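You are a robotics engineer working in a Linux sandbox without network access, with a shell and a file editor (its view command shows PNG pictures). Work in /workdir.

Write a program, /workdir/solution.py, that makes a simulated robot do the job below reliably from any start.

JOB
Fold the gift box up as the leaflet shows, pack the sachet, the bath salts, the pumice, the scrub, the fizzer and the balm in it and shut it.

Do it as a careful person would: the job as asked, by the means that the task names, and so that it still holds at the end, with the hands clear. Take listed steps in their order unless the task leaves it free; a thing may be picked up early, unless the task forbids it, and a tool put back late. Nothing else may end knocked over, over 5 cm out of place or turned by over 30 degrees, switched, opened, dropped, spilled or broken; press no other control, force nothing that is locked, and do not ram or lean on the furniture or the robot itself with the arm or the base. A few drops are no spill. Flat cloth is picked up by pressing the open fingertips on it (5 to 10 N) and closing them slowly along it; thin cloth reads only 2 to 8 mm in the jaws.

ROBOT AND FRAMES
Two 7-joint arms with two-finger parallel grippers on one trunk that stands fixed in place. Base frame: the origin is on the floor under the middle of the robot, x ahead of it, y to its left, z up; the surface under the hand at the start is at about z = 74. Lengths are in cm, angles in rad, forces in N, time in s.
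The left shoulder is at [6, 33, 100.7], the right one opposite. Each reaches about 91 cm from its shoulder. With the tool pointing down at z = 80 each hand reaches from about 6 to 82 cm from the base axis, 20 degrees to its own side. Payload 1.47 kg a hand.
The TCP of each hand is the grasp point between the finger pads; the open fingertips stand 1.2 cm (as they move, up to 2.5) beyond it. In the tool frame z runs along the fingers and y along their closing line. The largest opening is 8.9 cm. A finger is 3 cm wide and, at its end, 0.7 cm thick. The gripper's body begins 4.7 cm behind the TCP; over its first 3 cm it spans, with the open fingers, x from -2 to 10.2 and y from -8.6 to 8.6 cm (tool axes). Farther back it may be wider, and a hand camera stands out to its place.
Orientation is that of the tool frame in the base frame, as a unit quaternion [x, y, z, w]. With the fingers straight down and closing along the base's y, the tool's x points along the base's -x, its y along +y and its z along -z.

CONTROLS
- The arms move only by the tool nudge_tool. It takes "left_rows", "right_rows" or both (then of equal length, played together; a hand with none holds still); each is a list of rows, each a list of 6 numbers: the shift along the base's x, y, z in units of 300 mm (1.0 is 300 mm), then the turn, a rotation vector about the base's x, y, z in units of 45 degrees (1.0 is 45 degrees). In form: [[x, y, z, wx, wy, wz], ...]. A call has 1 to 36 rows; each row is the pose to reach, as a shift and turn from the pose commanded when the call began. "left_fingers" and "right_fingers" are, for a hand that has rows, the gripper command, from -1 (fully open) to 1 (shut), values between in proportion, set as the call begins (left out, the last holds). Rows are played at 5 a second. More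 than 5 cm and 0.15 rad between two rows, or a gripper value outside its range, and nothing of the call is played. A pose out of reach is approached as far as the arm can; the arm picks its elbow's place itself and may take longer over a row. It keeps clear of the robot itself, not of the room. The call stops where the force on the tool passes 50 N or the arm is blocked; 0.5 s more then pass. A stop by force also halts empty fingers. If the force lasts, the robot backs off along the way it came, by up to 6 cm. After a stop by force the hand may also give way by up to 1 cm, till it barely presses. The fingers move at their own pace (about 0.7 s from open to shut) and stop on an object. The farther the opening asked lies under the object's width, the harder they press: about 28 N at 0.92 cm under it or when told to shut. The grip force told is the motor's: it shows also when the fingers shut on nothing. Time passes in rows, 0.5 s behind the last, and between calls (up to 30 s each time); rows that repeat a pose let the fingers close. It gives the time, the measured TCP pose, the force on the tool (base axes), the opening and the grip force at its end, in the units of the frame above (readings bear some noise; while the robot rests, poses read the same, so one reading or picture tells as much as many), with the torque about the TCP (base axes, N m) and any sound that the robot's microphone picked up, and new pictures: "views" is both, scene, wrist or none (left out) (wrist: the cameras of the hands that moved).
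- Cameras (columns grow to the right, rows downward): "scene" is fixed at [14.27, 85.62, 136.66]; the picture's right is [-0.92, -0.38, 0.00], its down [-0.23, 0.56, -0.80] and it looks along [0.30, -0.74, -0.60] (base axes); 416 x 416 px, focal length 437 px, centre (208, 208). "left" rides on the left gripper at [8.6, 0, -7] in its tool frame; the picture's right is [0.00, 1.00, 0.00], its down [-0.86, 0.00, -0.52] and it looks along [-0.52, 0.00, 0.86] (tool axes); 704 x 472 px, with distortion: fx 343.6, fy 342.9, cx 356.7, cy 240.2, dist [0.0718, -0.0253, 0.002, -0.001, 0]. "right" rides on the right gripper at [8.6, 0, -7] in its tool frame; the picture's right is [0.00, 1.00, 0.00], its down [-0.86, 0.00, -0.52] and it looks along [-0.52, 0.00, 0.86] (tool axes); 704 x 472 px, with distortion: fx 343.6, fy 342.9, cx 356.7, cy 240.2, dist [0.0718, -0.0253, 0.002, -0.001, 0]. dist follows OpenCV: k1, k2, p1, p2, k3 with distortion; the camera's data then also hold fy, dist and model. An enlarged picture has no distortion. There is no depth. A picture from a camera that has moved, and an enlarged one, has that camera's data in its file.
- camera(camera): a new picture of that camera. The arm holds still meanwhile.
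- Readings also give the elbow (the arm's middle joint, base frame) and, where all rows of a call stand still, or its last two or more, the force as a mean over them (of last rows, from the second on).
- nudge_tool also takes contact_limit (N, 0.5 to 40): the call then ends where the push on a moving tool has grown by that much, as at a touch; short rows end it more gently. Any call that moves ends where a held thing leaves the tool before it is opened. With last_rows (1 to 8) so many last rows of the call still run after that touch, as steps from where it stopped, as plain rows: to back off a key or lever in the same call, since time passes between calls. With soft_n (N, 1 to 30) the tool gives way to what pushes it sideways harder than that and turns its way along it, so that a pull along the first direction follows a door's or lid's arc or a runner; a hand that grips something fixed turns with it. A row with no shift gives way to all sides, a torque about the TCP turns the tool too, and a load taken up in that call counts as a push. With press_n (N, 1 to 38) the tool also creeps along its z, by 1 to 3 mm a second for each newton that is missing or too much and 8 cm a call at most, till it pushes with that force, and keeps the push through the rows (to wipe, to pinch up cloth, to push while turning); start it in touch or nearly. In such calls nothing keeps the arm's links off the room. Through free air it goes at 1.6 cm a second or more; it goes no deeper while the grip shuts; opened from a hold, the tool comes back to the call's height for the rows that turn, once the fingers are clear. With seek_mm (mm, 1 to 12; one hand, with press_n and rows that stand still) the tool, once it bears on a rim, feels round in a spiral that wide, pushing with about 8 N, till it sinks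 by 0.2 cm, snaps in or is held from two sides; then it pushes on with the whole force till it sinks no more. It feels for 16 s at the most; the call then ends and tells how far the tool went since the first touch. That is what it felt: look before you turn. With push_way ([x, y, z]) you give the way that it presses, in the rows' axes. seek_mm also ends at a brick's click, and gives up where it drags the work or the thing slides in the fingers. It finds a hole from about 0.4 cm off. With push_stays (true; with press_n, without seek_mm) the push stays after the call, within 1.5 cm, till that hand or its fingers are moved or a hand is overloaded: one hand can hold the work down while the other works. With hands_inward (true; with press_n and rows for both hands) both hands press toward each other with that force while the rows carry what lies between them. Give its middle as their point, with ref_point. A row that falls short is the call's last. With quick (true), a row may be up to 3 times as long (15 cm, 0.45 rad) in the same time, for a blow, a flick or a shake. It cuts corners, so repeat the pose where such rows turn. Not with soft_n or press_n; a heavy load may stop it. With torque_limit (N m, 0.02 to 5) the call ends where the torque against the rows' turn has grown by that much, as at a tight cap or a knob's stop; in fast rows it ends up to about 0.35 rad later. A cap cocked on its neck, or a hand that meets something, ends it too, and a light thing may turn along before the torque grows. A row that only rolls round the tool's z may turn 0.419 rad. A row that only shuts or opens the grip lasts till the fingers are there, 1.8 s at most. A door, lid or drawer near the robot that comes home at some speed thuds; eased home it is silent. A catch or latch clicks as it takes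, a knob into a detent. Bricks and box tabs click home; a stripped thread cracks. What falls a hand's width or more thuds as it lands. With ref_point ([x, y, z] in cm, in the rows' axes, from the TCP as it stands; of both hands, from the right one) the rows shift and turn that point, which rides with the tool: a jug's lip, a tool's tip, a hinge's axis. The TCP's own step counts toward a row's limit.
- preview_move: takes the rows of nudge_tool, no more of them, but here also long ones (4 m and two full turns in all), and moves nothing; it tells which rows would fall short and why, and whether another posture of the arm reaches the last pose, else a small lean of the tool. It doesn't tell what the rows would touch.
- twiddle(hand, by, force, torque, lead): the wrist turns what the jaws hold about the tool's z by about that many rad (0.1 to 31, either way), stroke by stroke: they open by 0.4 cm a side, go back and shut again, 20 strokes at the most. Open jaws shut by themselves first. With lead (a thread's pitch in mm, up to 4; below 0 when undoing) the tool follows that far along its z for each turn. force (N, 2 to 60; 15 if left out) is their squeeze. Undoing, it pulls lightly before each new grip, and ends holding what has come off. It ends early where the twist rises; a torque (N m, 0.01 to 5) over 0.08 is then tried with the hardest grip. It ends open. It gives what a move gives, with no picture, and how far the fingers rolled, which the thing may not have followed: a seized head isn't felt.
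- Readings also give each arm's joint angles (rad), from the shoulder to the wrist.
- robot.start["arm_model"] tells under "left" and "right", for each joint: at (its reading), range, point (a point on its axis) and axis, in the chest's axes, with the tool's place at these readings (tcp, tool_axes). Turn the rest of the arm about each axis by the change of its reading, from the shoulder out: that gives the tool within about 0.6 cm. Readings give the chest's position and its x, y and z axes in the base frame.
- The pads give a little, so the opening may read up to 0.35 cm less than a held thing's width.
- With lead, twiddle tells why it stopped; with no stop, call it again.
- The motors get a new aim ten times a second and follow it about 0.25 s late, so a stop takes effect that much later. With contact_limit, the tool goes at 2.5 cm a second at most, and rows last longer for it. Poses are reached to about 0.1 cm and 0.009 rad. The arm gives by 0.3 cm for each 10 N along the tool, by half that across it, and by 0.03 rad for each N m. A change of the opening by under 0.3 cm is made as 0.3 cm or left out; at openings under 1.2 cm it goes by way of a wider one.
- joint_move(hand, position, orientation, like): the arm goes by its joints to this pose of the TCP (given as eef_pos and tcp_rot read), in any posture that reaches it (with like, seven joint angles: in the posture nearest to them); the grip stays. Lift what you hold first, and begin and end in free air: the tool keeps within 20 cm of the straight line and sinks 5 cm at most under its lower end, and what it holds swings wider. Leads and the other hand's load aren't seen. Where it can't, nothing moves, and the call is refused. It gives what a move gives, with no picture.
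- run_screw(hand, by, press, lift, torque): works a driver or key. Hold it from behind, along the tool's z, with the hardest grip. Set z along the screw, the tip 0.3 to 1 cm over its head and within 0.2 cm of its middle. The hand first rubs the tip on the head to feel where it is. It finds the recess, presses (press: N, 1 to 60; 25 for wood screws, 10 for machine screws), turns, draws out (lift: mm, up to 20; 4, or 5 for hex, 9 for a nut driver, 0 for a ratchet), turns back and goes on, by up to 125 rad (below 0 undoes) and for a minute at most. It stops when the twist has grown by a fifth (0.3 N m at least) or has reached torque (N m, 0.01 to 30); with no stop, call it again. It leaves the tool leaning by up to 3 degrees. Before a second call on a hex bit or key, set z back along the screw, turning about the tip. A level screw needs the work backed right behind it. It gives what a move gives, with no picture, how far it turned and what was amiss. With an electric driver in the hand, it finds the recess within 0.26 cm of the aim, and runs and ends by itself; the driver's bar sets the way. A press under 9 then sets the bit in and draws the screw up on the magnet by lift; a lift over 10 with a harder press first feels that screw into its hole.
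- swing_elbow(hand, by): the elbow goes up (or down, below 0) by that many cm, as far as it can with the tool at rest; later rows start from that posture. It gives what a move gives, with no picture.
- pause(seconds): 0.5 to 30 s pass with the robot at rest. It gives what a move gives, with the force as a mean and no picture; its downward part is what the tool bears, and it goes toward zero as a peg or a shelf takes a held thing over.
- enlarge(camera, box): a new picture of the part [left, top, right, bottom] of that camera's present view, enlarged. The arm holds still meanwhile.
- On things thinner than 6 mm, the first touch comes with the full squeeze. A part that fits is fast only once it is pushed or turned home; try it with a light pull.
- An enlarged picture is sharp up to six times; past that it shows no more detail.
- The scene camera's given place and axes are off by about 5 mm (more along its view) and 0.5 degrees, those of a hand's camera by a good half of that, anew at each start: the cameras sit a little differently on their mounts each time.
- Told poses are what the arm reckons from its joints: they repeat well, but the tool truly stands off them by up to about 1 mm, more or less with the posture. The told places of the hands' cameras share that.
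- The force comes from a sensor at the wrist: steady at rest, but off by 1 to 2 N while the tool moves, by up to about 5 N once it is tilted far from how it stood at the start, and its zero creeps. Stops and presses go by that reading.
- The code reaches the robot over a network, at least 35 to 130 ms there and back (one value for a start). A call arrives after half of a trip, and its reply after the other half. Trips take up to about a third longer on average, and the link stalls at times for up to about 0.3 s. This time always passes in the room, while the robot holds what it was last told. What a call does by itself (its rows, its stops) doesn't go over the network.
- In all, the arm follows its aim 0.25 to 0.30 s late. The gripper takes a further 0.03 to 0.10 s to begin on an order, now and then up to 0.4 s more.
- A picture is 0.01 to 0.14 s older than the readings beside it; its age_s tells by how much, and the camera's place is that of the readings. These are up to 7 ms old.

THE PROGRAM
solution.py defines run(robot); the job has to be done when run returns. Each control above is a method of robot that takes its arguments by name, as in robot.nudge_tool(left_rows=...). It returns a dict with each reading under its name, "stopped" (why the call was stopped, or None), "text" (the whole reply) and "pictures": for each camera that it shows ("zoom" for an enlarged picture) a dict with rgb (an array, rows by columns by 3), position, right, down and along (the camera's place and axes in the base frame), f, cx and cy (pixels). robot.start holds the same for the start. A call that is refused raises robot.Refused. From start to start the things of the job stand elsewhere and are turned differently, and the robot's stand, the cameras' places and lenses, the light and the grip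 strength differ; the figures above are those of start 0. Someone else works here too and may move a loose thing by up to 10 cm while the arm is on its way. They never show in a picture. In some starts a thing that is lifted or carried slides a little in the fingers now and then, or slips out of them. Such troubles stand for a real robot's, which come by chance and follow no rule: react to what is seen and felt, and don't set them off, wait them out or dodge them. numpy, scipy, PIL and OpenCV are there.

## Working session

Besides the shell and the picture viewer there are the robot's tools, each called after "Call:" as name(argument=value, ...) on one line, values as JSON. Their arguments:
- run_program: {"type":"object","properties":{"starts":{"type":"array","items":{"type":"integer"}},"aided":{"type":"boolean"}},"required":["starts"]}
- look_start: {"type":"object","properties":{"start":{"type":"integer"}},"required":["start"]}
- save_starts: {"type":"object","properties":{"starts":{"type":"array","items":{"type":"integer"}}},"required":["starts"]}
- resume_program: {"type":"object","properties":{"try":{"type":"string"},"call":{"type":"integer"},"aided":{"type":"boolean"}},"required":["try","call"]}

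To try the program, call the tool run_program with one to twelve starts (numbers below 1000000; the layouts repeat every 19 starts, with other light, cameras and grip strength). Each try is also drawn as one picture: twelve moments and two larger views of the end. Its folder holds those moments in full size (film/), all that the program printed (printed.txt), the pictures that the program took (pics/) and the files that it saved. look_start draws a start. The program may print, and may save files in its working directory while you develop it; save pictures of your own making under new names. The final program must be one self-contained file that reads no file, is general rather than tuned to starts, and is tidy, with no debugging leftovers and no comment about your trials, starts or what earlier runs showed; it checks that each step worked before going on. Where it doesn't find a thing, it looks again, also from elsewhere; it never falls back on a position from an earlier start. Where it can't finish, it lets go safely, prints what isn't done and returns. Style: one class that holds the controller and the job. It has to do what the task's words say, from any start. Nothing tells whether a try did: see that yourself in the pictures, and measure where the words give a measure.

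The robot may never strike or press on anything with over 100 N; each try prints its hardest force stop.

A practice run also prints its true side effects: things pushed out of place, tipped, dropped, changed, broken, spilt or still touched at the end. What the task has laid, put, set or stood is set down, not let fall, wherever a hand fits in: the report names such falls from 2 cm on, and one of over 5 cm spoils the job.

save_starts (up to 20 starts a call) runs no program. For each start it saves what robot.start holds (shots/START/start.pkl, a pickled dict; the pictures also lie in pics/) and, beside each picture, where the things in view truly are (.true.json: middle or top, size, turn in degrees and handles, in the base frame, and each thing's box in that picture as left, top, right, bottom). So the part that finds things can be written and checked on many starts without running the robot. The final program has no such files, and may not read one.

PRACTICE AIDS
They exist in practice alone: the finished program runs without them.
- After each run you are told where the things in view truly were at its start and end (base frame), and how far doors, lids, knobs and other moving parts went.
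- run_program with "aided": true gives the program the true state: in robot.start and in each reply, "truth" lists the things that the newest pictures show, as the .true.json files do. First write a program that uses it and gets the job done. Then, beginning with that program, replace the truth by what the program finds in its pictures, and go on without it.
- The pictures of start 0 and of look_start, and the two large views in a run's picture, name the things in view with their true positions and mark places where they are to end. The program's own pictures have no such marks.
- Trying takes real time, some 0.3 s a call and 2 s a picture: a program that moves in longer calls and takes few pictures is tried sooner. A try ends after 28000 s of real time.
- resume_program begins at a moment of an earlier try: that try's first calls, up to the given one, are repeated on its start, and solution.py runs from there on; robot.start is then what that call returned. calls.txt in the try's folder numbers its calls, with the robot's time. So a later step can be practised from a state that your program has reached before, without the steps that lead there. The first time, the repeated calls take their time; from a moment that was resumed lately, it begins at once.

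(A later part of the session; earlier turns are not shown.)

Call:
run_program(starts=[399,401,403,405,407,409], aided=false)

```text
start 399: the program ran to its end; ended at 1110 s after 671 calls; force stops 0; side effects: none; picture: runs/094_start399/film.png
truly, at the start (base frame, cm): gift box middle [38.0, 16.4, 74.1], turned 2.0 degrees; sachet middle [52.9, -29.8, 75.6], turned -125.0 degrees; gift box inside top [38.0, 16.5, 74.3], turned 2.0 degrees; bath salts middle [33.9, -25.4, 75.7], turned -134.0 degrees; pumice middle [46.2, -24.1, 75.5], turned -129.0 degrees; scrub middle [39.2, -18.7, 75.6], turned -137.0 degrees; fizzer middle [47.5, -36.6, 75.6], turned -129.0 degrees; balm middle [40.7, -31.0, 75.4], turned -119.0 degrees; gift box right front ear middle [50.4, 6.1, 74.1], turned to -0.0 degrees (shut 90.0, open 0.0); gift box inner wall middle [38.6, 0.4, 74.1], turned to 0.0 degrees (shut 90.0, open 0.0); gift box wall top middle [38.5, 3.1, 74.1], turned to -0.0 degrees (shut 90.0, open 0.0); gift box leaflet middle [65.7, 12.8, 87.3], turned -95.0 degrees; gift box front wall middle [38.4, 5.8, 74.1], turned to -0.0 degrees (shut 90.0, open 0.0); gift box right side middle [50.1, 16.8, 74.1], turned to 0.0 degrees (shut 90.0, open 0.0); pink toiletry tray middle [43.4, -27.6, 74.6], turned -129.0 degrees; gift box left front ear middle [26.4, 5.2, 74.1], turned to -0.0 degrees (shut 90.0, open 0.0)
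truly, at the end (base frame, cm): gift box middle [39.1, 19.6, 74.1], turned 0.0 degrees; gift box inside top [39.1, 19.8, 74.3], turned 0.0 degrees; gift box wall top middle [39.1, 11.8, 79.0], turned to 82.0 degrees (shut 90.0, open 0.0); gift box right front ear middle [45.9, 11.8, 76.6], turned to 89.6 degrees (shut 90.0, open 0.0); gift box front wall middle [39.1, 11.4, 76.6], turned to 89.5 degrees (shut 90.0, open 0.0); gift box inner wall middle [39.1, 12.1, 76.7], turned to 97.6 degrees (shut 90.0, open 0.0); gift box lid flap middle [39.1, 12.5, 76.9], turned to 87.4 degrees (shut 90.0, open 0.0); gift box lid middle [39.1, 20.2, 78.9], turned to 91.9 degrees (shut 90.0, open 0.0); gift box leaflet middle [65.7, 12.8, 87.3], turned -95.0 degrees; gift box right lid wing middle [48.2, 19.9, 77.1], turned to 93.7 degrees (shut 90.0, open 0.0); gift box right side middle [48.8, 19.6, 76.6], turned to 89.2 degrees (shut 90.0, open 0.0); gift box left lid wing middle [30.3, 20.0, 77.1], turned to 101.0 degrees (shut 90.0, open 0.0); gift box left side middle [29.5, 19.6, 76.6], turned to 91.4 degrees (shut 90.0, open 0.0); gift box right back ear middle [46.1, 27.5, 76.6], turned to 89.5 degrees (shut 90.0, open 0.0); gift box back wall middle [39.1, 27.8, 76.6], turned to 88.4 degrees (shut 90.0, open 0.0); pink toiletry tray middle [43.4, -27.6, 74.6], turned -129.0 degrees
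truly, parts that move: gift box right front ear turns from 90 (shut) to 0 (open) degrees: -0 at the start, -27.9 to 146.4 on the way, 89.6 at the end; gift box inner wall turns from 90 (shut) to 0 (open) degrees: 0 at the start, 0 to 108.4 on the way, 97.6 at the end; gift box wall top turns from 90 (shut) to 0 (open) degrees: -0 at the start, -0 to 98 on the way, 82 at the end; gift box front wall turns from 90 (shut) to 0 (open) degrees: -0 at the start, -0 to 90.6 on the way, 89.5 at the end; gift box right side turns from 90 (shut) to 0 (open) degrees: 0 at the start, 0 to 146.6 on the way, 89.2 at the end; gift box left front ear turns from 90 (shut) to 0 (open) degrees: -0 at the start, -66.1 to 149.2 on the way, 89.6 at the end; gift box lid turns from 90 (shut) to 0 (open) degrees: 0 at the start, 0 to 91.9 on the way, 91.9 at the end; gift box back wall turns from 90 (shut) to 0 (open) degrees: -0 at the start, -0 to 90.5 on the way, 88.4 at the end
The box is folded, packed and shut.

start 401: the program ran to its end; ended at 1070 s after 653 calls; force stops 0; side effects: none; picture: runs/094_start401/film.png
truly, at the start (base frame, cm): gift box middle [50.4, 15.8, 74.1], turned 5.0 degrees; sachet middle [63.7, -24.7, 75.6], turned -130.0 degrees; gift box inside top [50.4, 16.0, 74.3], turned 5.0 degrees; bath salts middle [45.2, -18.5, 75.7], turned -139.0 degrees; pumice middle [57.6, -18.4, 75.5], turned -134.0 degrees; scrub middle [51.2, -12.4, 75.6], turned -142.0 degrees; fizzer middle [57.7, -30.9, 75.6], turned -134.0 degrees; balm middle [51.4, -24.7, 75.4], turned -124.0 degrees; pink toiletry tray middle [54.5, -21.6, 74.6], turned -134.0 degrees; gift box left front ear middle [39.3, 4.1, 74.1], turned to -0.0 degrees (shut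 90.0, open 0.0); gift box left side middle [38.4, 14.8, 74.1], turned to 0.0 degrees (shut 90.0, open 0.0); gift box front wall middle [51.3, 5.3, 74.1], turned to -0.0 degrees (shut 90.0, open 0.0); gift box wall top middle [51.6, 2.5, 74.1], turned to -0.0 degrees (shut 90.0, open 0.0); gift box inner wall middle [51.8, -0.1, 74.1], turned to 0.0 degrees (shut 90.0, open 0.0); gift box left back ear middle [37.5, 25.3, 74.1], turned to 0.0 degrees (shut 90.0, open 0.0); gift box back wall middle [49.5, 26.4, 74.1], turned to -0.0 degrees (shut 90.0, open 0.0)
truly, at the end (base frame, cm): gift box middle [43.1, 18.6, 74.1], turned 0.0 degrees; gift box inside top [43.1, 18.8, 74.3], turned 0.0 degrees; gift box wall top middle [43.1, 10.7, 79.0], turned to 83.9 degrees (shut 90.0, open 0.0); gift box right front ear middle [49.9, 10.8, 76.6], turned to 89.6 degrees (shut 90.0, open 0.0); gift box front wall middle [43.1, 10.4, 76.6], turned to 89.5 degrees (shut 90.0, open 0.0); gift box lid flap middle [43.1, 11.5, 77.0], turned to 88.4 degrees (shut 90.0, open 0.0); gift box inner wall middle [43.1, 11.1, 76.7], turned to 95.7 degrees (shut 90.0, open 0.0); gift box lid middle [43.1, 19.2, 78.9], turned to 91.0 degrees (shut 90.0, open 0.0); gift box right lid wing middle [52.0, 18.9, 77.1], turned to 101.2 degrees (shut 90.0, open 0.0); gift box right side middle [52.8, 18.6, 76.6], turned to 89.1 degrees (shut 90.0, open 0.0); gift box left lid wing middle [34.0, 18.8, 77.1], turned to 92.4 degrees (shut 90.0, open 0.0); pink toiletry tray middle [54.5, -21.6, 74.6], turned -134.0 degrees; gift box left side middle [33.5, 18.6, 76.6], turned to 90.0 degrees (shut 90.0, open 0.0); gift box right back ear middle [50.1, 26.4, 76.6], turned to 89.5 degrees (shut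 90.0, open 0.0); gift box back wall middle [43.1, 26.8, 76.6], turned to 89.1 degrees (shut 90.0, open 0.0); gift box leaflet middle [82.4, 23.0, 87.3], turned -99.0 degrees
truly, parts that move: gift box left front ear turns from 90 (shut) to 0 (open) degrees: -0 at the start, -56.5 to 148.5 on the way, 89.6 at the end; gift box left side turns from 90 (shut) to 0 (open) degrees: 0 at the start, 0 to 154 on the way, 90 at the end; gift box front wall turns from 90 (shut) to 0 (open) degrees: -0 at the start, -0 to 90.5 on the way, 89.5 at the end; gift box wall top turns from 90 (shut) to 0 (open) degrees: -0 at the start, -0 to 98.6 on the way, 83.9 at the end; gift box inner wall turns from 90 (shut) to 0 (open) degrees: 0 at the start, 0 to 108.6 on the way, 95.7 at the end; gift box left back ear turns from 90 (shut) to 0 (open) degrees: 0 at the start, -56.4 to 147.4 on the way, 89.5 at the end; gift box back wall turns from 90 (shut) to 0 (open) degrees: -0 at the start, -0 to 90.6 on the way, 89.1 at the end; gift box lid turns from 90 (shut) to 0 (open) degrees: 0 at the start, 0 to 91 on the way, 91 at the end
The box is folded, packed and shut.

start 403: the program ran to its end; ended at 1075 s after 655 calls; force stops 0; side effects: none; picture: runs/094_start403/film.png
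truly, at the start (base frame, cm): gift box middle [57.3, 16.7, 74.1], turned 9.0 degrees; sachet middle [55.7, -13.6, 75.6], turned -57.0 degrees; gift box inside top [57.3, 16.9, 74.3], turned 9.0 degrees; bath salts middle [44.4, -29.5, 75.7], turned -66.0 degrees; pumice middle [47.9, -17.6, 75.5], turned -61.0 degrees; scrub middle [40.2, -22.0, 75.6], turned -69.0 degrees; fizzer middle [59.9, -21.2, 75.6], turned -61.0 degrees; balm middle [52.1, -25.4, 75.4], turned -51.0 degrees; pink toiletry tray middle [50.0, -21.5, 74.6], turned -61.0 degrees; gift box left side middle [45.4, 14.9, 74.1], turned to 0.0 degrees (shut 90.0, open 0.0); gift box left back ear middle [43.8, 25.3, 74.1], turned to 0.0 degrees (shut 90.0, open 0.0); gift box left front ear middle [47.0, 4.2, 74.1], turned to -0.0 degrees (shut 90.0, open 0.0); gift box back wall middle [55.7, 27.2, 74.1], turned to -0.0 degrees (shut 90.0, open 0.0); gift box front wall middle [58.9, 6.3, 74.1], turned to -0.0 degrees (shut 90.0, open 0.0); gift box wall top middle [59.3, 3.6, 74.1], turned to -0.0 degrees (shut 90.0, open 0.0); gift box left lid wing middle [43.1, 35.7, 74.1], turned to 0.0 degrees (shut 90.0, open 0.0)
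truly, at the end (base frame, cm): gift box middle [44.3, 18.7, 74.1], turned 0.0 degrees; gift box inside top [44.3, 18.8, 74.3], turned 0.0 degrees; gift box wall top middle [44.3, 10.8, 79.0], turned to 82.1 degrees (shut 90.0, open 0.0); gift box right front ear middle [51.0, 10.8, 76.6], turned to 89.6 degrees (shut 90.0, open 0.0); gift box front wall middle [44.3, 10.5, 76.6], turned to 89.5 degrees (shut 90.0, open 0.0); gift box lid flap middle [44.3, 11.5, 76.9], turned to 87.3 degrees (shut 90.0, open 0.0); gift box inner wall middle [44.3, 11.1, 76.7], turned to 98.4 degrees (shut 90.0, open 0.0); gift box lid middle [44.3, 19.3, 78.9], turned to 91.2 degrees (shut 90.0, open 0.0); gift box right lid wing middle [53.1, 18.9, 77.1], turned to 101.0 degrees (shut 90.0, open 0.0); gift box right side middle [54.0, 18.7, 76.6], turned to 89.2 degrees (shut 90.0, open 0.0); pink toiletry tray middle [50.0, -21.5, 74.6], turned -61.0 degrees; gift box left lid wing middle [35.4, 19.0, 77.1], turned to 101.0 degrees (shut 90.0, open 0.0); gift box left side middle [34.6, 18.7, 76.6], turned to 90.0 degrees (shut 90.0, open 0.0); gift box right back ear middle [51.3, 26.5, 76.6], turned to 89.5 degrees (shut 90.0, open 0.0); gift box back wall middle [44.3, 26.9, 76.6], turned to 89.0 degrees (shut 90.0, open 0.0); gift box leaflet middle [83.7, 6.0, 87.3], turned -84.0 degrees
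truly, parts that move: gift box left side turns from 90 (shut) to 0 (open) degrees: 0 at the start, 0 to 154.1 on the way, 90 at the end; gift box left back ear turns from 90 (shut) to 0 (open) degrees: 0 at the start, -56.9 to 148.2 on the way, 89.5 at the end; gift box left front ear turns from 90 (shut) to 0 (open) degrees: -0 at the start, -56.9 to 149 on the way, 89.6 at the end; gift box back wall turns from 90 (shut) to 0 (open) degrees: -0 at the start, -0 to 90.6 on the way, 89 at the end; gift box front wall turns from 90 (shut) to 0 (open) degrees: -0 at the start, -0 to 90.5 on the way, 89.5 at the end; gift box wall top turns from 90 (shut) to 0 (open) degrees: -0 at the start, -0 to 98.4 on the way, 82.1 at the end; gift box left lid wing turns from 90 (shut) to 0 (open) degrees: 0 at the start, 0 to 172 on the way, 101 at the end; gift box lid turns from 90 (shut) to 0 (open) degrees: 0 at the start, 0 to 91.2 on the way, 91.2 at the end
The box is folded, packed and shut.

start 405: the program ran to its end; ended at 1112 s after 683 calls; force stops 0; side effects: none; picture: runs/094_start405/film.png
truly, at the start (base frame, cm): gift box middle [59.8, 25.8, 74.1], turned -4.0 degrees; sachet middle [46.1, -18.1, 75.6], turned 84.0 degrees; gift box inside top [59.8, 25.9, 74.3], turned -4.0 degrees; bath salts middle [64.9, -12.8, 75.7], turned 75.0 degrees; pumice middle [54.7, -19.8, 75.5], turned 80.0 degrees; scrub middle [63.4, -21.2, 75.6], turned 72.0 degrees; fizzer middle [47.6, -9.5, 75.6], turned 80.0 degrees; balm middle [56.3, -11.1, 75.4], turned 90.0 degrees; gift box left side middle [47.8, 26.7, 74.1], turned to 0.0 degrees (shut 90.0, open 0.0); gift box back wall middle [60.6, 36.3, 74.1], turned to -0.0 degrees (shut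 90.0, open 0.0); gift box front wall middle [59.0, 15.2, 74.1], turned to -0.0 degrees (shut 90.0, open 0.0); gift box wall top middle [58.8, 12.5, 74.1], turned to -0.0 degrees (shut 90.0, open 0.0); gift box left back ear middle [48.6, 37.2, 74.1], turned to 0.0 degrees (shut 90.0, open 0.0); gift box right side middle [71.9, 24.9, 74.1], turned to 0.0 degrees (shut 90.0, open 0.0); gift box left front ear middle [47.0, 15.9, 74.1], turned to -0.0 degrees (shut 90.0, open 0.0); gift box inner wall middle [58.6, 9.8, 74.1], turned to 0.0 degrees (shut 90.0, open 0.0)
truly, at the end (base frame, cm): gift box middle [49.4, 13.9, 74.1], turned -5.0 degrees; gift box inside top [49.4, 14.0, 74.3], turned -5.0 degrees; gift box wall top middle [48.7, 6.1, 79.0], turned to 81.7 degrees (shut 90.0, open 0.0); gift box right front ear middle [55.4, 5.5, 76.6], turned to 89.6 degrees (shut 90.0, open 0.0); gift box front wall middle [48.6, 5.7, 76.6], turned to 89.5 degrees (shut 90.0, open 0.0); gift box lid flap middle [48.7, 6.8, 76.9], turned to 87.8 degrees (shut 90.0, open 0.0); gift box inner wall middle [48.7, 6.4, 76.7], turned to 98.8 degrees (shut 90.0, open 0.0); pink toiletry tray middle [55.5, -15.5, 74.6], turned 80.0 degrees; gift box right lid wing middle [58.2, 13.3, 77.1], turned to 100.9 degrees (shut 90.0, open 0.0); gift box lid middle [49.4, 14.4, 78.9], turned to 90.8 degrees (shut 90.0, open 0.0); gift box right side middle [59.0, 13.0, 76.6], turned to 89.1 degrees (shut 90.0, open 0.0); gift box left lid wing middle [40.6, 14.9, 77.1], turned to 101.4 degrees (shut 90.0, open 0.0); gift box left side middle [39.7, 14.7, 76.6], turned to 90.0 degrees (shut 90.0, open 0.0); gift box right back ear middle [57.0, 21.1, 76.6], turned to 89.5 degrees (shut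 90.0, open 0.0); gift box back wall middle [50.1, 22.0, 76.6], turned to 89.4 degrees (shut 90.0, open 0.0); gift box leaflet middle [90.1, 20.2, 87.3], turned -77.0 degrees
truly, parts that move: gift box left side turns from 90 (shut) to 0 (open) degrees: 0 at the start, 0 to 151.9 on the way, 90 at the end; gift box back wall turns from 90 (shut) to 0 (open) degrees: -0 at the start, -0 to 90.6 on the way, 89.4 at the end; gift box front wall turns from 90 (shut) to 0 (open) degrees: -0 at the start, -0 to 90.5 on the way, 89.5 at the end; gift box wall top turns from 90 (shut) to 0 (open) degrees: -0 at the start, -0 to 98.6 on the way, 81.7 at the end; gift box left back ear turns from 90 (shut) to 0 (open) degrees: 0 at the start, -49.4 to 145.3 on the way, 89.5 at the end; gift box right side turns from 90 (shut) to 0 (open) degrees: 0 at the start, 0 to 145.7 on the way, 89.1 at the end; gift box left front ear turns from 90 (shut) to 0 (open) degrees: -0 at the start, -49.4 to 151.4 on the way, 89.6 at the end; gift box inner wall turns from 90 (shut) to 0 (open) degrees: 0 at the start, 0 to 110 on the way, 98.8 at the end
packing the pumice: the jaws have missed it
The box is folded, packed and shut.

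start 407: the program ran to its end; ended at 1055 s after 681 calls; force stops 0; side effects: none; picture: runs/094_start407/film.png
truly, at the start (base frame, cm): gift box middle [66.1, 29.2, 74.1], turned -4.0 degrees; sachet middle [68.0, -24.9, 75.6], turned 172.0 degrees; gift box inside top [66.2, 29.4, 74.3], turned -4.0 degrees; bath salts middle [63.3, -5.9, 75.7], turned 163.0 degrees; pumice middle [70.0, -16.3, 75.5], turned 168.0 degrees; scrub middle [71.7, -7.7, 75.6], turned 160.0 degrees; fizzer middle [59.5, -23.1, 75.6], turned 168.0 degrees; balm middle [61.4, -14.5, 75.4], turned 178.0 degrees; gift box left front ear middle [53.3, 19.4, 74.1], turned to -0.0 degrees (shut 90.0, open 0.0); gift box left side middle [54.1, 30.1, 74.1], turned to 0.0 degrees (shut 90.0, open 0.0); gift box inner wall middle [65.0, 13.2, 74.1], turned to -0.0 degrees (shut 90.0, open 0.0); gift box wall top middle [65.2, 15.9, 74.1], turned to -0.0 degrees (shut 90.0, open 0.0); gift box front wall middle [65.4, 18.6, 74.1], turned to -0.0 degrees (shut 90.0, open 0.0); gift box left back ear middle [54.9, 40.6, 74.1], turned to 0.0 degrees (shut 90.0, open 0.0); pink toiletry tray middle [65.7, -15.4, 74.6], turned 168.0 degrees
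truly, at the end (base frame, cm): gift box middle [58.4, 13.6, 74.1], turned -1.0 degrees; gift box inside top [58.4, 13.8, 74.3], turned -1.0 degrees; gift box wall top middle [58.2, 5.7, 79.0], turned to 82.3 degrees (shut 90.0, open 0.0); gift box right front ear middle [65.0, 5.6, 76.6], turned to 89.6 degrees (shut 90.0, open 0.0); gift box front wall middle [58.2, 5.4, 76.6], turned to 89.5 degrees (shut 90.0, open 0.0); gift box lid flap middle [58.3, 6.4, 76.9], turned to 88.1 degrees (shut 90.0, open 0.0); gift box inner wall middle [58.2, 6.1, 76.7], turned to 98.2 degrees (shut 90.0, open 0.0); pink toiletry tray middle [65.7, -15.4, 74.6], turned 168.0 degrees; gift box lid middle [58.4, 14.1, 78.9], turned to 90.6 degrees (shut 90.0, open 0.0); gift box right lid wing middle [67.2, 13.7, 77.1], turned to 101.0 degrees (shut 90.0, open 0.0); gift box right side middle [68.1, 13.4, 76.6], turned to 89.2 degrees (shut 90.0, open 0.0); gift box left lid wing middle [49.5, 14.0, 77.1], turned to 100.9 degrees (shut 90.0, open 0.0); gift box left side middle [48.8, 13.8, 76.6], turned to 90.8 degrees (shut 90.0, open 0.0); gift box right back ear middle [65.5, 21.3, 76.6], turned to 89.6 degrees (shut 90.0, open 0.0); gift box back wall middle [58.5, 21.8, 76.6], turned to 89.6 degrees (shut 90.0, open 0.0)
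truly, parts that move: gift box left front ear turns from 90 (shut) to 0 (open) degrees: -0 at the start, -55.4 to 151 on the way, 89.6 at the end; gift box left side turns from 90 (shut) to 0 (open) degrees: 0 at the start, 0 to 153.6 on the way, 90.8 at the end; gift box inner wall turns from 90 (shut) to 0 (open) degrees: -0 at the start, -0 to 110.6 on the way, 98.2 at the end; gift box wall top turns from 90 (shut) to 0 (open) degrees: -0 at the start, -0 to 98.7 on the way, 82.3 at the end; gift box front wall turns from 90 (shut) to 0 (open) degrees: -0 at the start, -0 to 90.8 on the way, 89.5 at the end; gift box left back ear turns from 90 (shut) to 0 (open) degrees: 0 at the start, -55.3 to 147 on the way, 89.6 at the end; gift box lid turns from 90 (shut) to 0 (open) degrees: 0 at the start, 0 to 90.6 on the way, 90.6 at the end; gift box back wall turns from 90 (shut) to 0 (open) degrees: -0 at the start, -0 to 90.6 on the way, 89.6 at the end
packing the bath salts: a finger has landed on something
The box is folded, packed and shut.

start 409: the program ran to its end; ended at 1249 s after 817 calls; force stops 0; side effects: none; picture: runs/094_start409/film.png
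truly, at the start (base frame, cm): gift box middle [52.0, 16.9, 74.1], turned 32.0 degrees; sachet middle [59.1, -27.0, 75.6], turned -140.0 degrees; gift box inside top [51.9, 17.0, 74.3], turned 32.0 degrees; bath salts middle [41.9, -17.8, 75.7], turned -149.0 degrees; pumice middle [54.1, -19.8, 75.5], turned -144.0 degrees; scrub middle [48.8, -12.7, 75.6], turned -152.0 degrees; fizzer middle [52.1, -32.1, 75.6], turned -144.0 degrees; balm middle [47.0, -25.0, 75.4], turned -134.0 degrees; gift box left side middle [41.7, 10.6, 74.1], turned to 0.0 degrees (shut 90.0, open 0.0); gift box left front ear middle [47.3, 1.4, 74.1], turned to -0.0 degrees (shut 90.0, open 0.0); gift box front wall middle [57.5, 7.9, 74.1], turned to -0.0 degrees (shut 90.0, open 0.0); gift box wall top middle [58.9, 5.6, 74.1], turned to -0.0 degrees (shut 90.0, open 0.0); gift box left back ear middle [36.2, 19.5, 74.1], turned to 0.0 degrees (shut 90.0, open 0.0); gift box inner wall middle [60.3, 3.3, 74.1], turned to -0.0 degrees (shut 90.0, open 0.0); gift box back wall middle [46.4, 25.9, 74.1], turned to -0.0 degrees (shut 90.0, open 0.0); gift box right side middle [62.2, 23.2, 74.1], turned to 0.0 degrees (shut 90.0, open 0.0)
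truly, at the end (base frame, cm): gift box middle [43.1, 18.4, 74.1], turned 0.0 degrees; gift box inside top [43.1, 18.5, 74.3], turned 0.0 degrees; gift box wall top middle [43.0, 10.5, 79.0], turned to 81.6 degrees (shut 90.0, open 0.0); gift box right front ear middle [49.7, 10.5, 76.6], turned to 89.6 degrees (shut 90.0, open 0.0); gift box front wall middle [43.0, 10.2, 76.6], turned to 89.5 degrees (shut 90.0, open 0.0); gift box lid flap middle [43.0, 11.3, 77.0], turned to 86.7 degrees (shut 90.0, open 0.0); gift box inner wall middle [43.0, 10.8, 76.7], turned to 98.8 degrees (shut 90.0, open 0.0); gift box lid middle [43.1, 19.0, 79.0], turned to 91.7 degrees (shut 90.0, open 0.0); gift box right lid wing middle [52.1, 18.6, 77.1], turned to 93.5 degrees (shut 90.0, open 0.0); gift box right side middle [52.7, 18.3, 76.6], turned to 89.2 degrees (shut 90.0, open 0.0); gift box left lid wing middle [34.2, 18.8, 77.1], turned to 100.8 degrees (shut 90.0, open 0.0); pink toiletry tray middle [50.5, -22.4, 74.6], turned -144.0 degrees; gift box left side middle [33.4, 18.4, 76.6], turned to 90.0 degrees (shut 90.0, open 0.0); gift box right back ear middle [50.1, 26.2, 76.6], turned to 89.4 degrees (shut 90.0, open 0.0); gift box back wall middle [43.1, 26.6, 76.6], turned to 88.3 degrees (shut 90.0, open 0.0); gift box leaflet middle [80.1, 20.6, 87.3], turned -78.0 degrees
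truly, parts that move: gift box left side turns from 90 (shut) to 0 (open) degrees: 0 at the start, 0 to 152.2 on the way, 90 at the end; gift box left front ear turns from 90 (shut) to 0 (open) degrees: -0 at the start, -50.4 to 146.3 on the way, 89.6 at the end; gift box front wall turns from 90 (shut) to 0 (open) degrees: -0 at the start, -0 to 90.6 on the way, 89.5 at the end; gift box wall top turns from 90 (shut) to 0 (open) degrees: -0 at the start, -0 to 97.5 on the way, 81.6 at the end; gift box left back ear turns from 90 (shut) to 0 (open) degrees: 0 at the start, -50.4 to 146.5 on the way, 89.5 at the end; gift box inner wall turns from 90 (shut) to 0 (open) degrees: -0 at the start, -0 to 109.5 on the way, 98.8 at the end; gift box back wall turns from 90 (shut) to 0 (open) degrees: -0 at the start, -0 to 90.6 on the way, 88.3 at the end; gift box right side turns from 90 (shut) to 0 (open) degrees: 0 at the start, 0 to 146.1 on the way, 89.2 at the end
the near wall: the edge of the near wall slipped off the pad
The box is folded, packed and shut.
```

```bash
cd /workdir && sed -n 200,700p solution.py
```

```text
        if opening is not None:
            options[hand + '_fingers'] = 1 - 2 * opening / OPEN
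        while path:
            rows = []
            for pose in path[:36]:
                spin = spin_between(self.aim[hand], pose)
                if np.linalg.norm(spin) > 165:
                    break
                rows.append([*((pose[0] - self.aim[hand][0]) / 30).tolist(), *(spin / 45).tolist()])
            stopped = self.call('nudge_tool', **{hand + '_rows': rows}, **options)['stopped']
            if stopped:
                self.sync(hand)
                if 'changed by' in stopped:
                    return True
                if self.load or 'held thing' not in stopped:
                    raise RuntimeError(stopped)
                gaps = [self.gap(hand, pose) for pose in path[:len(rows)]]
                return self.move(hand, path[int(np.argmin(gaps)):], step=step, hold=0, **options)
            self.aim[hand], path = path[len(rows) - 1], path[len(rows):]
            if 'press_n' not in options and self.gap(hand) > 0.5 + 0.1 * np.linalg.norm(self.force(hand)):
                self.sync(hand)
        return False

    def gap(self, hand, pose=None):
        """How far the tool is from a pose, or from its aim, with the turn counted over a finger's length."""
        (place, rot), (goal, goal_rot) = self.pose_of(hand), pose or self.aim[hand]
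        return np.linalg.norm(place - goal) + 5 * Rotation.from_matrix(rot @ goal_rot.T).magnitude()

    def shift(self, hand, way, **options):
        place, rot = self.aim[hand]
        return self.move(hand, [(place + way, rot)], **options)

    def jaws(self, hand, opening):
        self.move(hand, [], opening, hold=4)
        return self.reading[hand + '_opening']

    def travel(self, hand, pose, height, opening=None):
        """Go to a pose by way of the given height of the TCP over the table."""
        (start, first), (end, rot) = self.aim[hand], pose
        if self.gap(hand, pose) > 2:
            up, over = (vec(*place[:2], max(place[2], TABLE + height)) for place in (start, end))
            self.move(hand, [(up, first)], step=4, hold=0)
            self.glide(hand, (over, rot), opening)
        self.move(hand, [pose], opening)
        if self.gap(hand, pose) > 1.5:
            raise RuntimeError(f'the {hand} hand does not get to its place')

    def glide(self, hand, pose, opening=None, step=4):
        """Move through free air; the elbow swings with the tool, so the right one is put back on the way."""
        if hand == 'left':
            return self.move(hand, [pose], opening, step=step, hold=0)
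        self.tuck_elbow()
        start = self.aim[hand]
        count = max(np.linalg.norm(spin_between(start, pose)) / 40, math.dist(start[0], pose[0]) / 20)
        for stage in between(start, pose, max(math.ceil(count), 1)):
            self.move(hand, [stage], opening, step=step, hold=0)
            self.tuck_elbow()

    def tuck_elbow(self):
        """Keep the right elbow swung inward, away from the wall at that end of the table."""
        (place, rot), shoulder = self.pose_of('right'), vec(*SHOULDER['right'], 100.7)
        axis = pointing(place - 24 * rot[:, 2] - shoulder, (0, 0, 1))
        up, outward, _ = (self.reading['right_elbow'] - shoulder) @ axis
        swivel = math.degrees(math.atan2(-outward, up))
        if swivel < 3 and not self.load:
            self.move('right', [(vec(*place[:2], HOME[2]), rot), (HOME, rot)])
            self.unwind('right', (HOME, tool(0)))
        elif 3 < swivel < 40 or swivel > 75:
            self.call('swing_elbow', hand='right', by=(math.hypot(up, outward) * cos(58) - up) * axis[2, 0])

    def unwind(self, hand, pose, bends=(0.0, 1.7, 1.3)):
        """Go to a pose high over the table with the wrist untwisted.

        The left elbow is put straight up, with the shoulder, elbow and wrist bent about as given; the right one
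        is kept inward, away from the wall at that end of the table.
        """
        place, rot = pose
        x, y = place[:2] - SHOULDER[hand]
        heading = math.atan2(y, x)
        roll = wrap(math.atan2(rot[1, 0], rot[0, 0]) - heading, 2 * math.pi)
        like = {'left': [-heading, bends[0], 0.0, bends[1], 0.0, bends[2], roll],
                'right': [heading - 2.0, -0.7, 1.7, 1.9, 0.7, 1.3, -roll - 0.6]}[hand]
        for _ in range(3):
            stopped = self.call('joint_move', hand=hand, position=(place + self.bias[hand]).tolist(),
                                orientation=Rotation.from_matrix(rot).as_quat().tolist(), like=like)['stopped']
            self.sync(hand)
            if not stopped:
                return
            self.shift(hand, vec(-5, 4, 2))
        raise RuntimeError(stopped)

    def swing_in_right(self):
        """Bring the right hand to the table; from out beside the robot it comes in over its shoulder."""
        (place, rot), axis = self.aim['right'], vec(*SHOULDER['right'], 0)
        x, y, z = place - axis
        if y < -0.6 * abs(x):
            self.move('right', [(axis + (-2, 0.9 * y, z + 6), rot)], 0)
            self.move('right', [(axis + (-2, -12, 127), rot), (axis + (-4, 9, 127), rot)])
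            self.unwind('right', (axis + (-4, 12, 127), tool(0)))
        self.unwind('right', (HOME, tool(0)))

    def press(self, hand, force, poses=(), hold=5, **options):
        self.move(hand, poses, hold=hold, press_n=force, push_way=[0, 0, -1], **options)

    def lift_off(self, hand, height=8):
        """Rise from a press, during which the aim has crept by an unknown amount."""
        top = self.pose_of(hand)[0][2] + height
        self.call('nudge_tool', **{hand + '_rows': [[0, 0, z / 30, 0, 0, 0] for z in (1, 2.5, 4, 4, 4)]})
        self.sync(hand)
        self.shift(hand, vec(0, 0, top - self.aim[hand][0][2]))
        self.busy.discard(hand)

    def lid_is_up(self):
        return self.box['back wall'] + self.box['lid'] > 11

    def clearance(self, hand):
        """The height at which a hand may cross the box; the right one never comes near the raised lid."""
        top = self.rims(self.frames(self.box))[:, 2].max() - TABLE
        return max(14, top + 5) if hand == 'left' else 14

    def park(self, hand):
        self.travel(hand, self.parking(hand), self.clearance(hand))

    def parking(self, hand):
        """Where a hand is out of the other's way and its camera sees the box."""
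        if hand == 'right':
            return self.viewing(min(15, 72 - self.box['x']), -20, 28, tool(0, 8 + max(self.box['x'] - 50, 0), -90))
        return self.viewing(*((7, 22, 42) if self.lid_is_up() else (5, 11, 32)), tool(0, 15, 180))

    def approach(self, hand, point, rot, offset, opening):
        """Hover at a point of the box frame, and follow the box if it is seen to have moved."""
        for last in (False, False, True):
            self.travel(hand, self.at(point, rot, offset), self.clearance(hand), opening)
            if not self.look(hand) and not last:
                before = self.at(point, rot, offset)
                self.inspect()
                if np.linalg.norm(before[0] - self.at(point, rot, offset)[0]) < 1:
                    return self.travel(hand, self.at(point, rot, offset), self.clearance(hand))
            elif self.gap(hand, self.at(point, rot, offset)) < 1.2:
                return
        raise RuntimeError('the box does not keep its place')

    def hold(self, hand, x, y, rot, opening, force):
        """Pin the card to the table with the fingertips."""
        low = CARD + girth(rot, (0, 0, 1), opening)
        self.approach(hand, (x, y, 10), rot, tips(opening), opening)
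        self.move(hand, [self.at((x, y, low + 0.3), rot, tips(opening))], step=2)
        self.busy.add(hand)
        self.press(hand, 9, hold=4)
        self.press(hand, force, hold=6, push_stays=True)

    def wait(self, seconds):
        self.call('pause', seconds=seconds)

    # The card as the cameras see it

    def frames(self, state):
        """For each panel, the rotation and shift that take it from the flat blank to the base frame."""
        frames = {}
        for name, (parent, point, (u, v), _) in PANELS.items():
            if parent is None:
                frames[name] = yawed(state['yaw']), vec(state['x'], state['y'], TABLE)
            else:
                (rot, shift), fold = frames[parent], turn((v, -u, 0), state[name])
                pivot = vec(*point, CARD / 2)
                frames[name] = rot @ fold, shift + rot @ (pivot - fold @ pivot)
        return frames

    @staticmethod
    def eye(picture, state):
        """Place and axes of a picture's camera, corrected for how it sits on its mount."""
        axes = np.column_stack([picture['right'], picture['down'], picture['along']])
        error = vec(*(state.get((picture['camera'], i), 0) for i in range(6)))
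        return picture['position'] + axes @ error[:3], axes @ turn(error[3:], 1)

    def project(self, picture, state, points):
        """Base-frame points as directions (x / z, y / z) from the camera."""
        place, axes = self.eye(picture, state)
        seen = (points - place) @ axes
        return seen[..., :2] / np.maximum(seen[..., 2:], 1e-3)

    @staticmethod
    def sample(picture, image, rays):
        """The image's values in a two-dimensional array of directions; nan outside the picture."""
        x, y = np.moveaxis(np.clip(rays, -1.4, 1.4), -1, 0)
        k1, k2, p1, p2, k3 = picture.get('dist', np.zeros(5))
        r = x * x + y * y
        gain = 1 + r * (k1 + r * (k2 + r * k3))
        u = picture['cx'] + picture['f'] * (x * gain + 2 * p1 * x * y + p2 * (r + 2 * x * x))
        v = picture['cy'] + picture.get('fy', picture['f']) * (y * gain + p1 * (r + 2 * y * y) + 2 * p2 * x * y)
        return cv2.remap(image, np.float32(u - 0.5), np.float32(v - 0.5), cv2.INTER_LINEAR,
                         borderValue=(math.nan,) * 3)

    def prepared(self, picture, camera):
        """The picture with measures of greenness added, and the hand's own fingers blanked out."""
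        rgb = cv2.GaussianBlur(np.float32(picture['rgb']), (0, 0), 0.8)
        picture = {key: np.asarray(value) for key, value in picture.items() if value is not None}
        picture['camera'] = camera
        if camera in SHOULDER:
            picture['position'] = picture['position'] - self.bias[camera]
            (place, rot), opening = self.pose_of(camera), self.reading[camera + '_opening']
            half, end = opening / 2, tips(opening)[2] + 0.2
            for side in (-1, 1):
                corners = vec(*((x, side * y, z) for x in (-1.8, 1.8) for y, z in (
                    (half - 0.3, end), (half + 1.1, end), (half + 2.2, -1.5), (half - 0.6, -4.5), (half + 4.5, -4.5))))
                rays = self.project(picture, {}, place + corners @ rot.T)
                pixels = rays * picture['f'] + (picture['cx'], picture['cy'])
                cv2.fillConvexPoly(rgb, cv2.convexHull(np.int32(pixels)), (math.nan,) * 3)
        red, green, blue = cv2.split(rgb)
        return {**picture, 'rgb': rgb, 'contrast': green - red,
                'green': np.minimum(green - red, 2 * (green - blue) + 4) / (green + red + 12)}

    def first_hit(self, picture, state, frames, rays):
        """Depth of the card along each direction, and whether a green face is met there, not a cut edge."""
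        place, axes = self.eye(picture, state)
        ways = np.column_stack([rays, np.ones(len(rays))]) @ axes.T
        depth, face = np.full(len(rays), np.inf), np.zeros(len(rays), bool)
        for name, (rot, shift) in frames.items():
            normals, limits = self.bounds[name]
            rate = ways @ (rot @ normals.T)
            room = limits - normals @ (rot.T @ (place - shift))
            crossing = room / np.where(abs(rate) < 1e-9, 1e-9, rate)
            entry = np.where(rate < 0, crossing, -np.inf)
            first = entry.max(1)
            hit = (first < np.where(rate < 0, np.inf, crossing).min(1)) & (first > 0) & (first < depth)
            depth[hit], face[hit] = first[hit], ~self.cut[name][entry.argmax(1)[hit]]
        return depth, face

    def rims(self, frames, picked=slice(None), ahead=0.0):
        """Base-frame points on the panels' outlines."""
        index = self.rim_panel[picked]
        rots, shifts = (np.array(part)[index] for part in zip(*frames.values()))
        return np.einsum('nij,nj->ni', rots, self.rim[picked] + ahead * self.rim_way[picked]) + shifts

    def match(self, picture, state, radius):
        """Find the borders of green that the model predicts, each within `radius` pixels along its normal.

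        Gives the outline points in view, their normals, where the borders were seen, and which were found.
        """
        frames, pixel = self.frames(state), 1 / picture['f']
        place, axes = self.eye(picture, state)
        points = self.rims(frames)
        rays = self.project(picture, state, points)
        normals = (self.project(picture, state, self.rims(frames, ahead=0.1)) - rays)[:, ::-1] * (1, -1)
        normals /= np.linalg.norm(normals, axis=1, keepdims=True) + 1e-12
        picked = np.flatnonzero(np.isfinite(self.sample(picture, picture['green'], rays[None])[0]))
        points, rays, normals = points[picked], rays[picked], normals[picked]
        depth = (points - place) @ axes[:, 2]
        (_, ahead), (_, behind), (front, just_ahead), (rear, just_behind) = (
            self.first_hit(picture, state, frames, rays + normals * pixel * step) for step in (2, -2, 0.2, -0.2))
        shown = (ahead != behind) & (ahead == just_ahead) & (behind == just_behind)
        shown &= abs(np.minimum(front, rear) - depth) < 0.4
        picked, rays, normals = picked[shown], rays[shown], (normals * np.where(ahead, 1, -1)[:, None])[shown]
        if not len(picked):
            return picked, normals, rays, np.zeros(0, bool)
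        steps = np.arange(-radius - 2, radius + 2.1, 0.5)
        grid = rays[:, None] + normals[:, None] * steps[:, None] * pixel
        green, contrast = (self.sample(picture, picture[key], grid) for key in ('green', 'contrast'))
        inner, outer = green[:, 8:], green[:, :-8]
        slope = np.nan_to_num(contrast[:, 5:-3] - contrast[:, 3:-5]).clip(0)
        slope *= (inner > 0.1) & (outer < 0.45 * inner)
        best = (slope * np.exp(-(steps[4:-4] / radius) ** 2)).argmax(1)
        weight = slope ** 3 * (abs(np.arange(slope.shape[1]) - best[:, None]) <= 3)
        offset = weight @ steps[4:-4] / (weight.sum(1) + 1e-9)
        return picked, normals, rays + normals * offset[:, None] * pixel, slope.max(1) > 2.5

    def fit(self, pictures, state, spreads, radii=(12, 8, 5, 3, 3)):
        """Refine the state's entries named in `spreads` (how far each may be off) against the pictures."""
        state, keys = dict(state), list(spreads)
        spread, guess = vec(*spreads.values()), vec(*(state.setdefault(key, 0.0) for key in keys))
        for radius in radii:
            found = [[part[hit] for part in parts]
                     for *parts, hit in (self.match(picture, state, radius) for picture in pictures)]

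            def misses(values):
                trial = {**state, **dict(zip(keys, values))}
                frames = self.frames(trial)
                return np.concatenate([
                    ((self.project(picture, trial, self.rims(frames, picked)) - seen) * normals).sum(1)
                    * picture['f'] for picture, (picked, normals, seen) in zip(pictures, found)])

            values = vec(*(state[key] for key in keys))
            miss = misses(values)
            slopes = np.column_stack([(misses(values + step) - miss) / 0.01 for step in 0.01 * np.eye(len(keys))])
            change = np.zeros(len(keys))
            for scale in (radius, radius / 2, radius / 3, radius / 4):
                weighted = slopes.T * 0.1 / (1 + ((miss + slopes @ change) / scale) ** 2) ** 2
                change = np.linalg.solve(weighted @ slopes + np.diag(spread ** -2.0),
                                         (guess - values) / spread ** 2 - weighted @ miss)
            state.update(zip(keys, values + change))
        return state

    def support(self, pictures, state, panels=PANELS):
        """How many of these panels' predicted borders the pictures show, and how many they should."""
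        chosen = np.isin(self.rim_panel, [list(PANELS).index(name) for name in panels])
        found = np.concatenate([hit[chosen[picked]]
                                for picked, _, _, hit in (self.match(p, state, 2) for p in pictures)])
        return found.sum(), len(found)

    def search(self, pictures, state, span, step, yaws):
        """The place, within `span` of the state's, where the most of the card falls on green."""
        frames = self.frames({**state, 'x': 0, 'y': 0, 'yaw': 0})
        points = self.rims(frames, np.flatnonzero(self.rim[:, 2] > 0)[::4])
        offsets = np.arange(-span, span + 0.01, step)
        places = vec(*((state['x'] + dx, state['y'] + dy, 0) for dx in offsets for dy in offsets))
        scores = np.zeros((len(yaws), len(places)))
        for picture in pictures:
            votes = cv2.blur(np.nan_to_num(np.sign(picture['green'] - 0.1)), (5, 5))
            for row, yaw in zip(scores, yaws):
                rays = self.project(picture, state, places[:, None] + points @ yawed(yaw).T)
                row += np.nan_to_num(self.sample(picture, votes, rays)).mean(1)
        i, j = np.unravel_index(scores.argmax(), scores.shape)
        return {**state, 'x': places[j, 0], 'y': places[j, 1], 'yaw': yaws[i]}

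    def build_model(self):
        """Each panel as a convex solid, and points along the outlines of both its faces."""
        self.bounds, self.cut, rim, ways, owners = {}, {}, [], [], []
        for index, (name, (_, _, _, outline)) in enumerate(PANELS.items()):
            corners = vec(*outline)
            creases = [(vec(*point), vec(*way)) for other, (parent, point, way, _) in PANELS.items()
                       if parent and name in (other, parent)]
            normals, limits, cut = [(0, 0, 1), (0, 0, -1)], [CARD, 0], [False, False]
            for a, b in zip(corners, np.roll(corners, -1, 0)):
                length = np.linalg.norm(b - a)
                way = (b - a) / length
                normal = vec(way[1], -way[0])
                normal *= np.sign(normal @ (a - corners.mean(0)))
                crease = any(max(abs((a - point) @ out), abs((b - point) @ out)) < 0.1 for point, out in creases)
                normals.append((*normal, 0))
                limits.append(normal @ a + 0.1 * crease)
                cut.append(not crease)
                for along in np.arange(0.4, length - 0.3, 0.7):
                    rim += [(*(a + way * along + normal * 0.1 * crease), z) for z in (0, CARD)]
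                    ways += [(*way, 0)] * 2
                    owners += [index] * 2
            self.bounds[name], self.cut[name] = (vec(*normals), vec(*limits)), np.array(cut)
        self.rim, self.rim_way, self.rim_panel = vec(*rim), vec(*ways), np.array(owners)


    # Finding the box and room for it

    def shoot(self, camera):
        return self.prepared(self.call('camera', camera=camera)['pictures'][camera], camera)

    def best_fit(self, pictures, starts, guesses):
        """The fit that the pictures bear out best, and the share of its borders that they show."""
        fits = []
        for start in starts:
            for guess in guesses:
                state = {**start, **guess}
                spreads = {name: 2.5 for name in PANELS if abs(state[name]) > 4}
                spreads.update(dict.fromkeys(guess, 15), x=1.0, y=1.0, yaw=3.0)
                state = self.fit(pictures, state, spreads, (16, 12, 8, 5, 3, 3))
                fits.append((state, *self.support(pictures, state)))
        state, found, shown = max(fits, key=lambda fit: 3 * fit[1] - fit[2])
        return state, found / max(shown, 20)

    def look(self, hand, guesses=({},)):
        """Update the box from a picture of one hand; tells whether it shows the box about where it was."""
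        state, share = self.best_fit([self.shoot(hand)], [self.box], guesses)
        if share > 0.6:
            self.box = state
        return share > 0.6

    def inspect(self, guesses=({},)):
        """Look at the box with each hand that is free, and search round about if it isn't where it was."""
        hands = [hand for hand in SHOULDER if hand not in self.busy]
        self.box.update(guesses[0])
        for _ in range(3):
            for hand in hands:
                self.park(hand)
            pictures = [self.shoot(hand) for hand in hands]
            state, share = self.best_fit(pictures, [self.box], guesses)
            if share < 0.65:
                found = self.find(pictures + [self.shoot('scene')], self.box, 15, self.box['yaw'])
                state, share = self.best_fit(pictures, [self.box, found], guesses)
            moved = self.misplaced((state['x'], state['y']), state['yaw'])
            if share > 0.25:
                self.box = state
            if share > 0.45 and not moved:
                return
        if share <= 0.25:
            raise RuntimeError('the box is not in sight')

    def find(self, pictures, state, span, heading):
        state = self.search(pictures, state, span, 2.5, heading + np.arange(-45, 46, 9.0))
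        return self.search(pictures, state, 3, 1, state['yaw'] + np.arange(-9, 10, 3.0))

    def locate_blank(self, pictures):
        """Search the whole table for the flat blank, any way round."""
        starts = [self.find(pictures, {**self.box, 'x': 50, 'y': 10}, 35, heading) for heading in (-90, 0, 90, 180)]
        self.box, share = self.best_fit(pictures, starts, [{}])
        if share <= 0.45:
            self.box.update(x=np.clip(self.box['x'], 35, 65), y=np.clip(self.box['y'], 0, 30))
        return share > 0.45

    def map_table(self, pictures):
        """Mark the bare table on a 1 cm grid: what some picture shows as the blank or as the wood round it.

        Parts of the floor can look like wood, so the table's near edge is judged by whole rows of the grid.
        """
        free, strips = np.zeros(GRID.shape[:2], bool), []
        for picture in pictures:
            rays = self.project(picture, self.box, GRID)
            red, green, blue = np.moveaxis(self.sample(picture, picture['rgb'], rays), -1, 0)
            depth, _ = self.first_hit(picture, self.box, self.frames(self.box), rays.reshape(-1, 2))
            outside = cv2.distanceTransform(np.uint8(np.isinf(depth).reshape(red.shape)), cv2.DIST_L2, 3)
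            yellow, warmth = green - blue, (green - blue) / (red + green + blue + 30)
            beside = (outside > 1) & (outside < 4) & (red > 70)
            if beside.sum() > 40:
                free |= (outside <= 1) | (warmth > 0.6 * np.percentile(warmth[beside], 60)) & (red > green - 3)
                strips.append(np.where(outside > 1, yellow / np.percentile(yellow[beside], 60), 1)[:, 60:140])
        wood = np.ma.median(np.ma.masked_invalid(np.hstack(strips)), axis=1).filled(0) > 0.7
        self.table_edge = np.flatnonzero(~wood[:int(self.box['x'])]).max(initial=0) + 1
        free[:self.table_edge] = False
        self.free = cv2.morphologyEx(cv2.medianBlur(np.uint8(free), 3), cv2.MORPH_CLOSE, np.ones((1, 9), np.uint8))

    def spot(self, near, far, front, back):
        """Where the box, with this much room on each side, lies on bare table and both arms work best."""
        taken = cv2.boxFilter(np.float32(1 - self.free), -1, (front + back + 1, near + far + 1),
                              anchor=(front, near), normalize=False)
        places = GRID[..., :2]
        stretch = np.linalg.norm(places - SHOULDER['right'], axis=2) - 64
        cost = taken + 0.5 * np.linalg.norm(places - (43, 20), axis=2) + stretch.clip(0)
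        return places.reshape(-1, 2)[cost.argmin()]

    def survey(self):
        """Find the blank and the bare table round it; where it doesn't show, look from other places."""
        pictures = [self.prepared(picture, camera) for camera, picture in self.robot.start['pictures'].items()]
        self.locate_blank(pictures)
        self.unwind('left', self.viewing(2, 16, 50, downward(0)))
        self.swing_in_right()
        for _ in range(3):
            before, pictures = (self.box['x'], self.box['y']), [self.shoot('right')]
            for *view, opening in ((2, 16, 50, downward(0), OPEN), (6, 0, 50, downward(-20), 0),
                                   (max(-15, 40 - self.box['x']), 6, 48, downward(0), 0),
                                   (6, 12, 50, tool(30, 25, 210), OPEN)):
                self.move('left', [self.viewing(*view)], opening)
                pictures.append(self.shoot('left'))
            if self.locate_blank(pictures) and math.dist(before, (self.box['x'], self.box['y'])) < 5:
                return self.map_table(pictures)
        raise RuntimeError('the blank is not in sight')

    def misplaced(self, goal, yaw=0.0):
        return math.dist(goal, (self.box['x'], self.box['y'])) > 2.5 or abs(self.box['yaw'] - yaw) > 6

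    def carried(self, point, goal, yaw, count):
        """The places and turns through which a point of the box passes as the box slides to the goal."""
        start = vec(self.box['x'], self.box['y'], 0)
        spins = ((t, yawed((yaw - self.box['yaw']) * t)) for t in np.arange(1, count + 1) / count)
        return [(start + t * (vec(*goal, 0) - start) + spin @ (point - start), spin) for t, spin in spins]

    def pin_blank(self):
        self.steady_with_right(0, -10.5, 0, 12)
        self.hold('left', 0, 18, tool(0), 0, 12)

    def lay_blank(self, goal):
        """Slide the blank square under the fingertips of both hands, which aim beyond since the card lags."""
        self.pin_blank()
        rows, beyond = {}, goal + 0.1 * (goal - vec(self.box['x'], self.box['y']))
        for hand in SHOULDER:
            place, rot = self.pose_of(hand)
            start = place + rot @ tips()
            path = self.carried(start, beyond, -0.3 * self.box['yaw'], 32)
            rows[hand + '_rows'] = [[*((point - start) / 30).tolist(), 0, 0, 0] for point, _ in path + path[-1:] * 2]
        self.call('nudge_tool', **rows, press_n=12, push_way=[0, 0, -1])
        self.box.update(x=goal[0], y=goal[1], yaw=0.0)
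        for hand in SHOULDER:
            self.lift_off(hand)
        self.inspect()

    def calibrate(self):
        """From touches and views of the flat blank, find the arms' errors in height and how their cameras sit."""
        self.pin_blank()
        for hand in SHOULDER:
            self.bias[hand][2] += self.where(hand)[2] - CARD - 0.9 * girth(self.aim[hand][1], (0, 0, 1))
            self.lift_off(hand)
        pictures = []
        self.travel('left', self.viewing(2, 24, 40, downward(0)), 14)
        for hand, views in (('right', [(1, -9, 30, downward(40)), (-2, -6, 24, downward(85))]),
                            ('left', [(2, 10, 34, downward(0)), (0, 16, 24, tool(90))])):
            for view in views:
                self.travel(hand, self.viewing(*view), 14, OPEN)
                pictures.append(self.shoot(hand))
            self.park(hand)
            pictures.append(self.shoot(hand))
        spreads = {(hand, i): 0.3 for hand in SHOULDER for i in range(6)}
        state = self.fit(pictures, self.box, {**spreads, 'x': 1, 'y': 1, 'yaw': 3})
        if any(found < 0.5 * shown for found, shown in (self.support([picture], state) for picture in pictures)):
            raise RuntimeError('the pictures of the blank disagree')
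        self.box = state

    # Folding

    def panel(self, name, **angles):
        """A panel's rotation and shift in the box frame, with some creases at other angles than now."""
        angles = {key.replace('_', ' '): angle for key, angle in angles.items()}
        rot, shift = self.frames({**self.box, **angles, 'x': 0, 'y': 0, 'yaw': 0})[name]
        return rot, shift - (0, 0, TABLE)

    def steady_with_right(self, x, y, opening, force):
```

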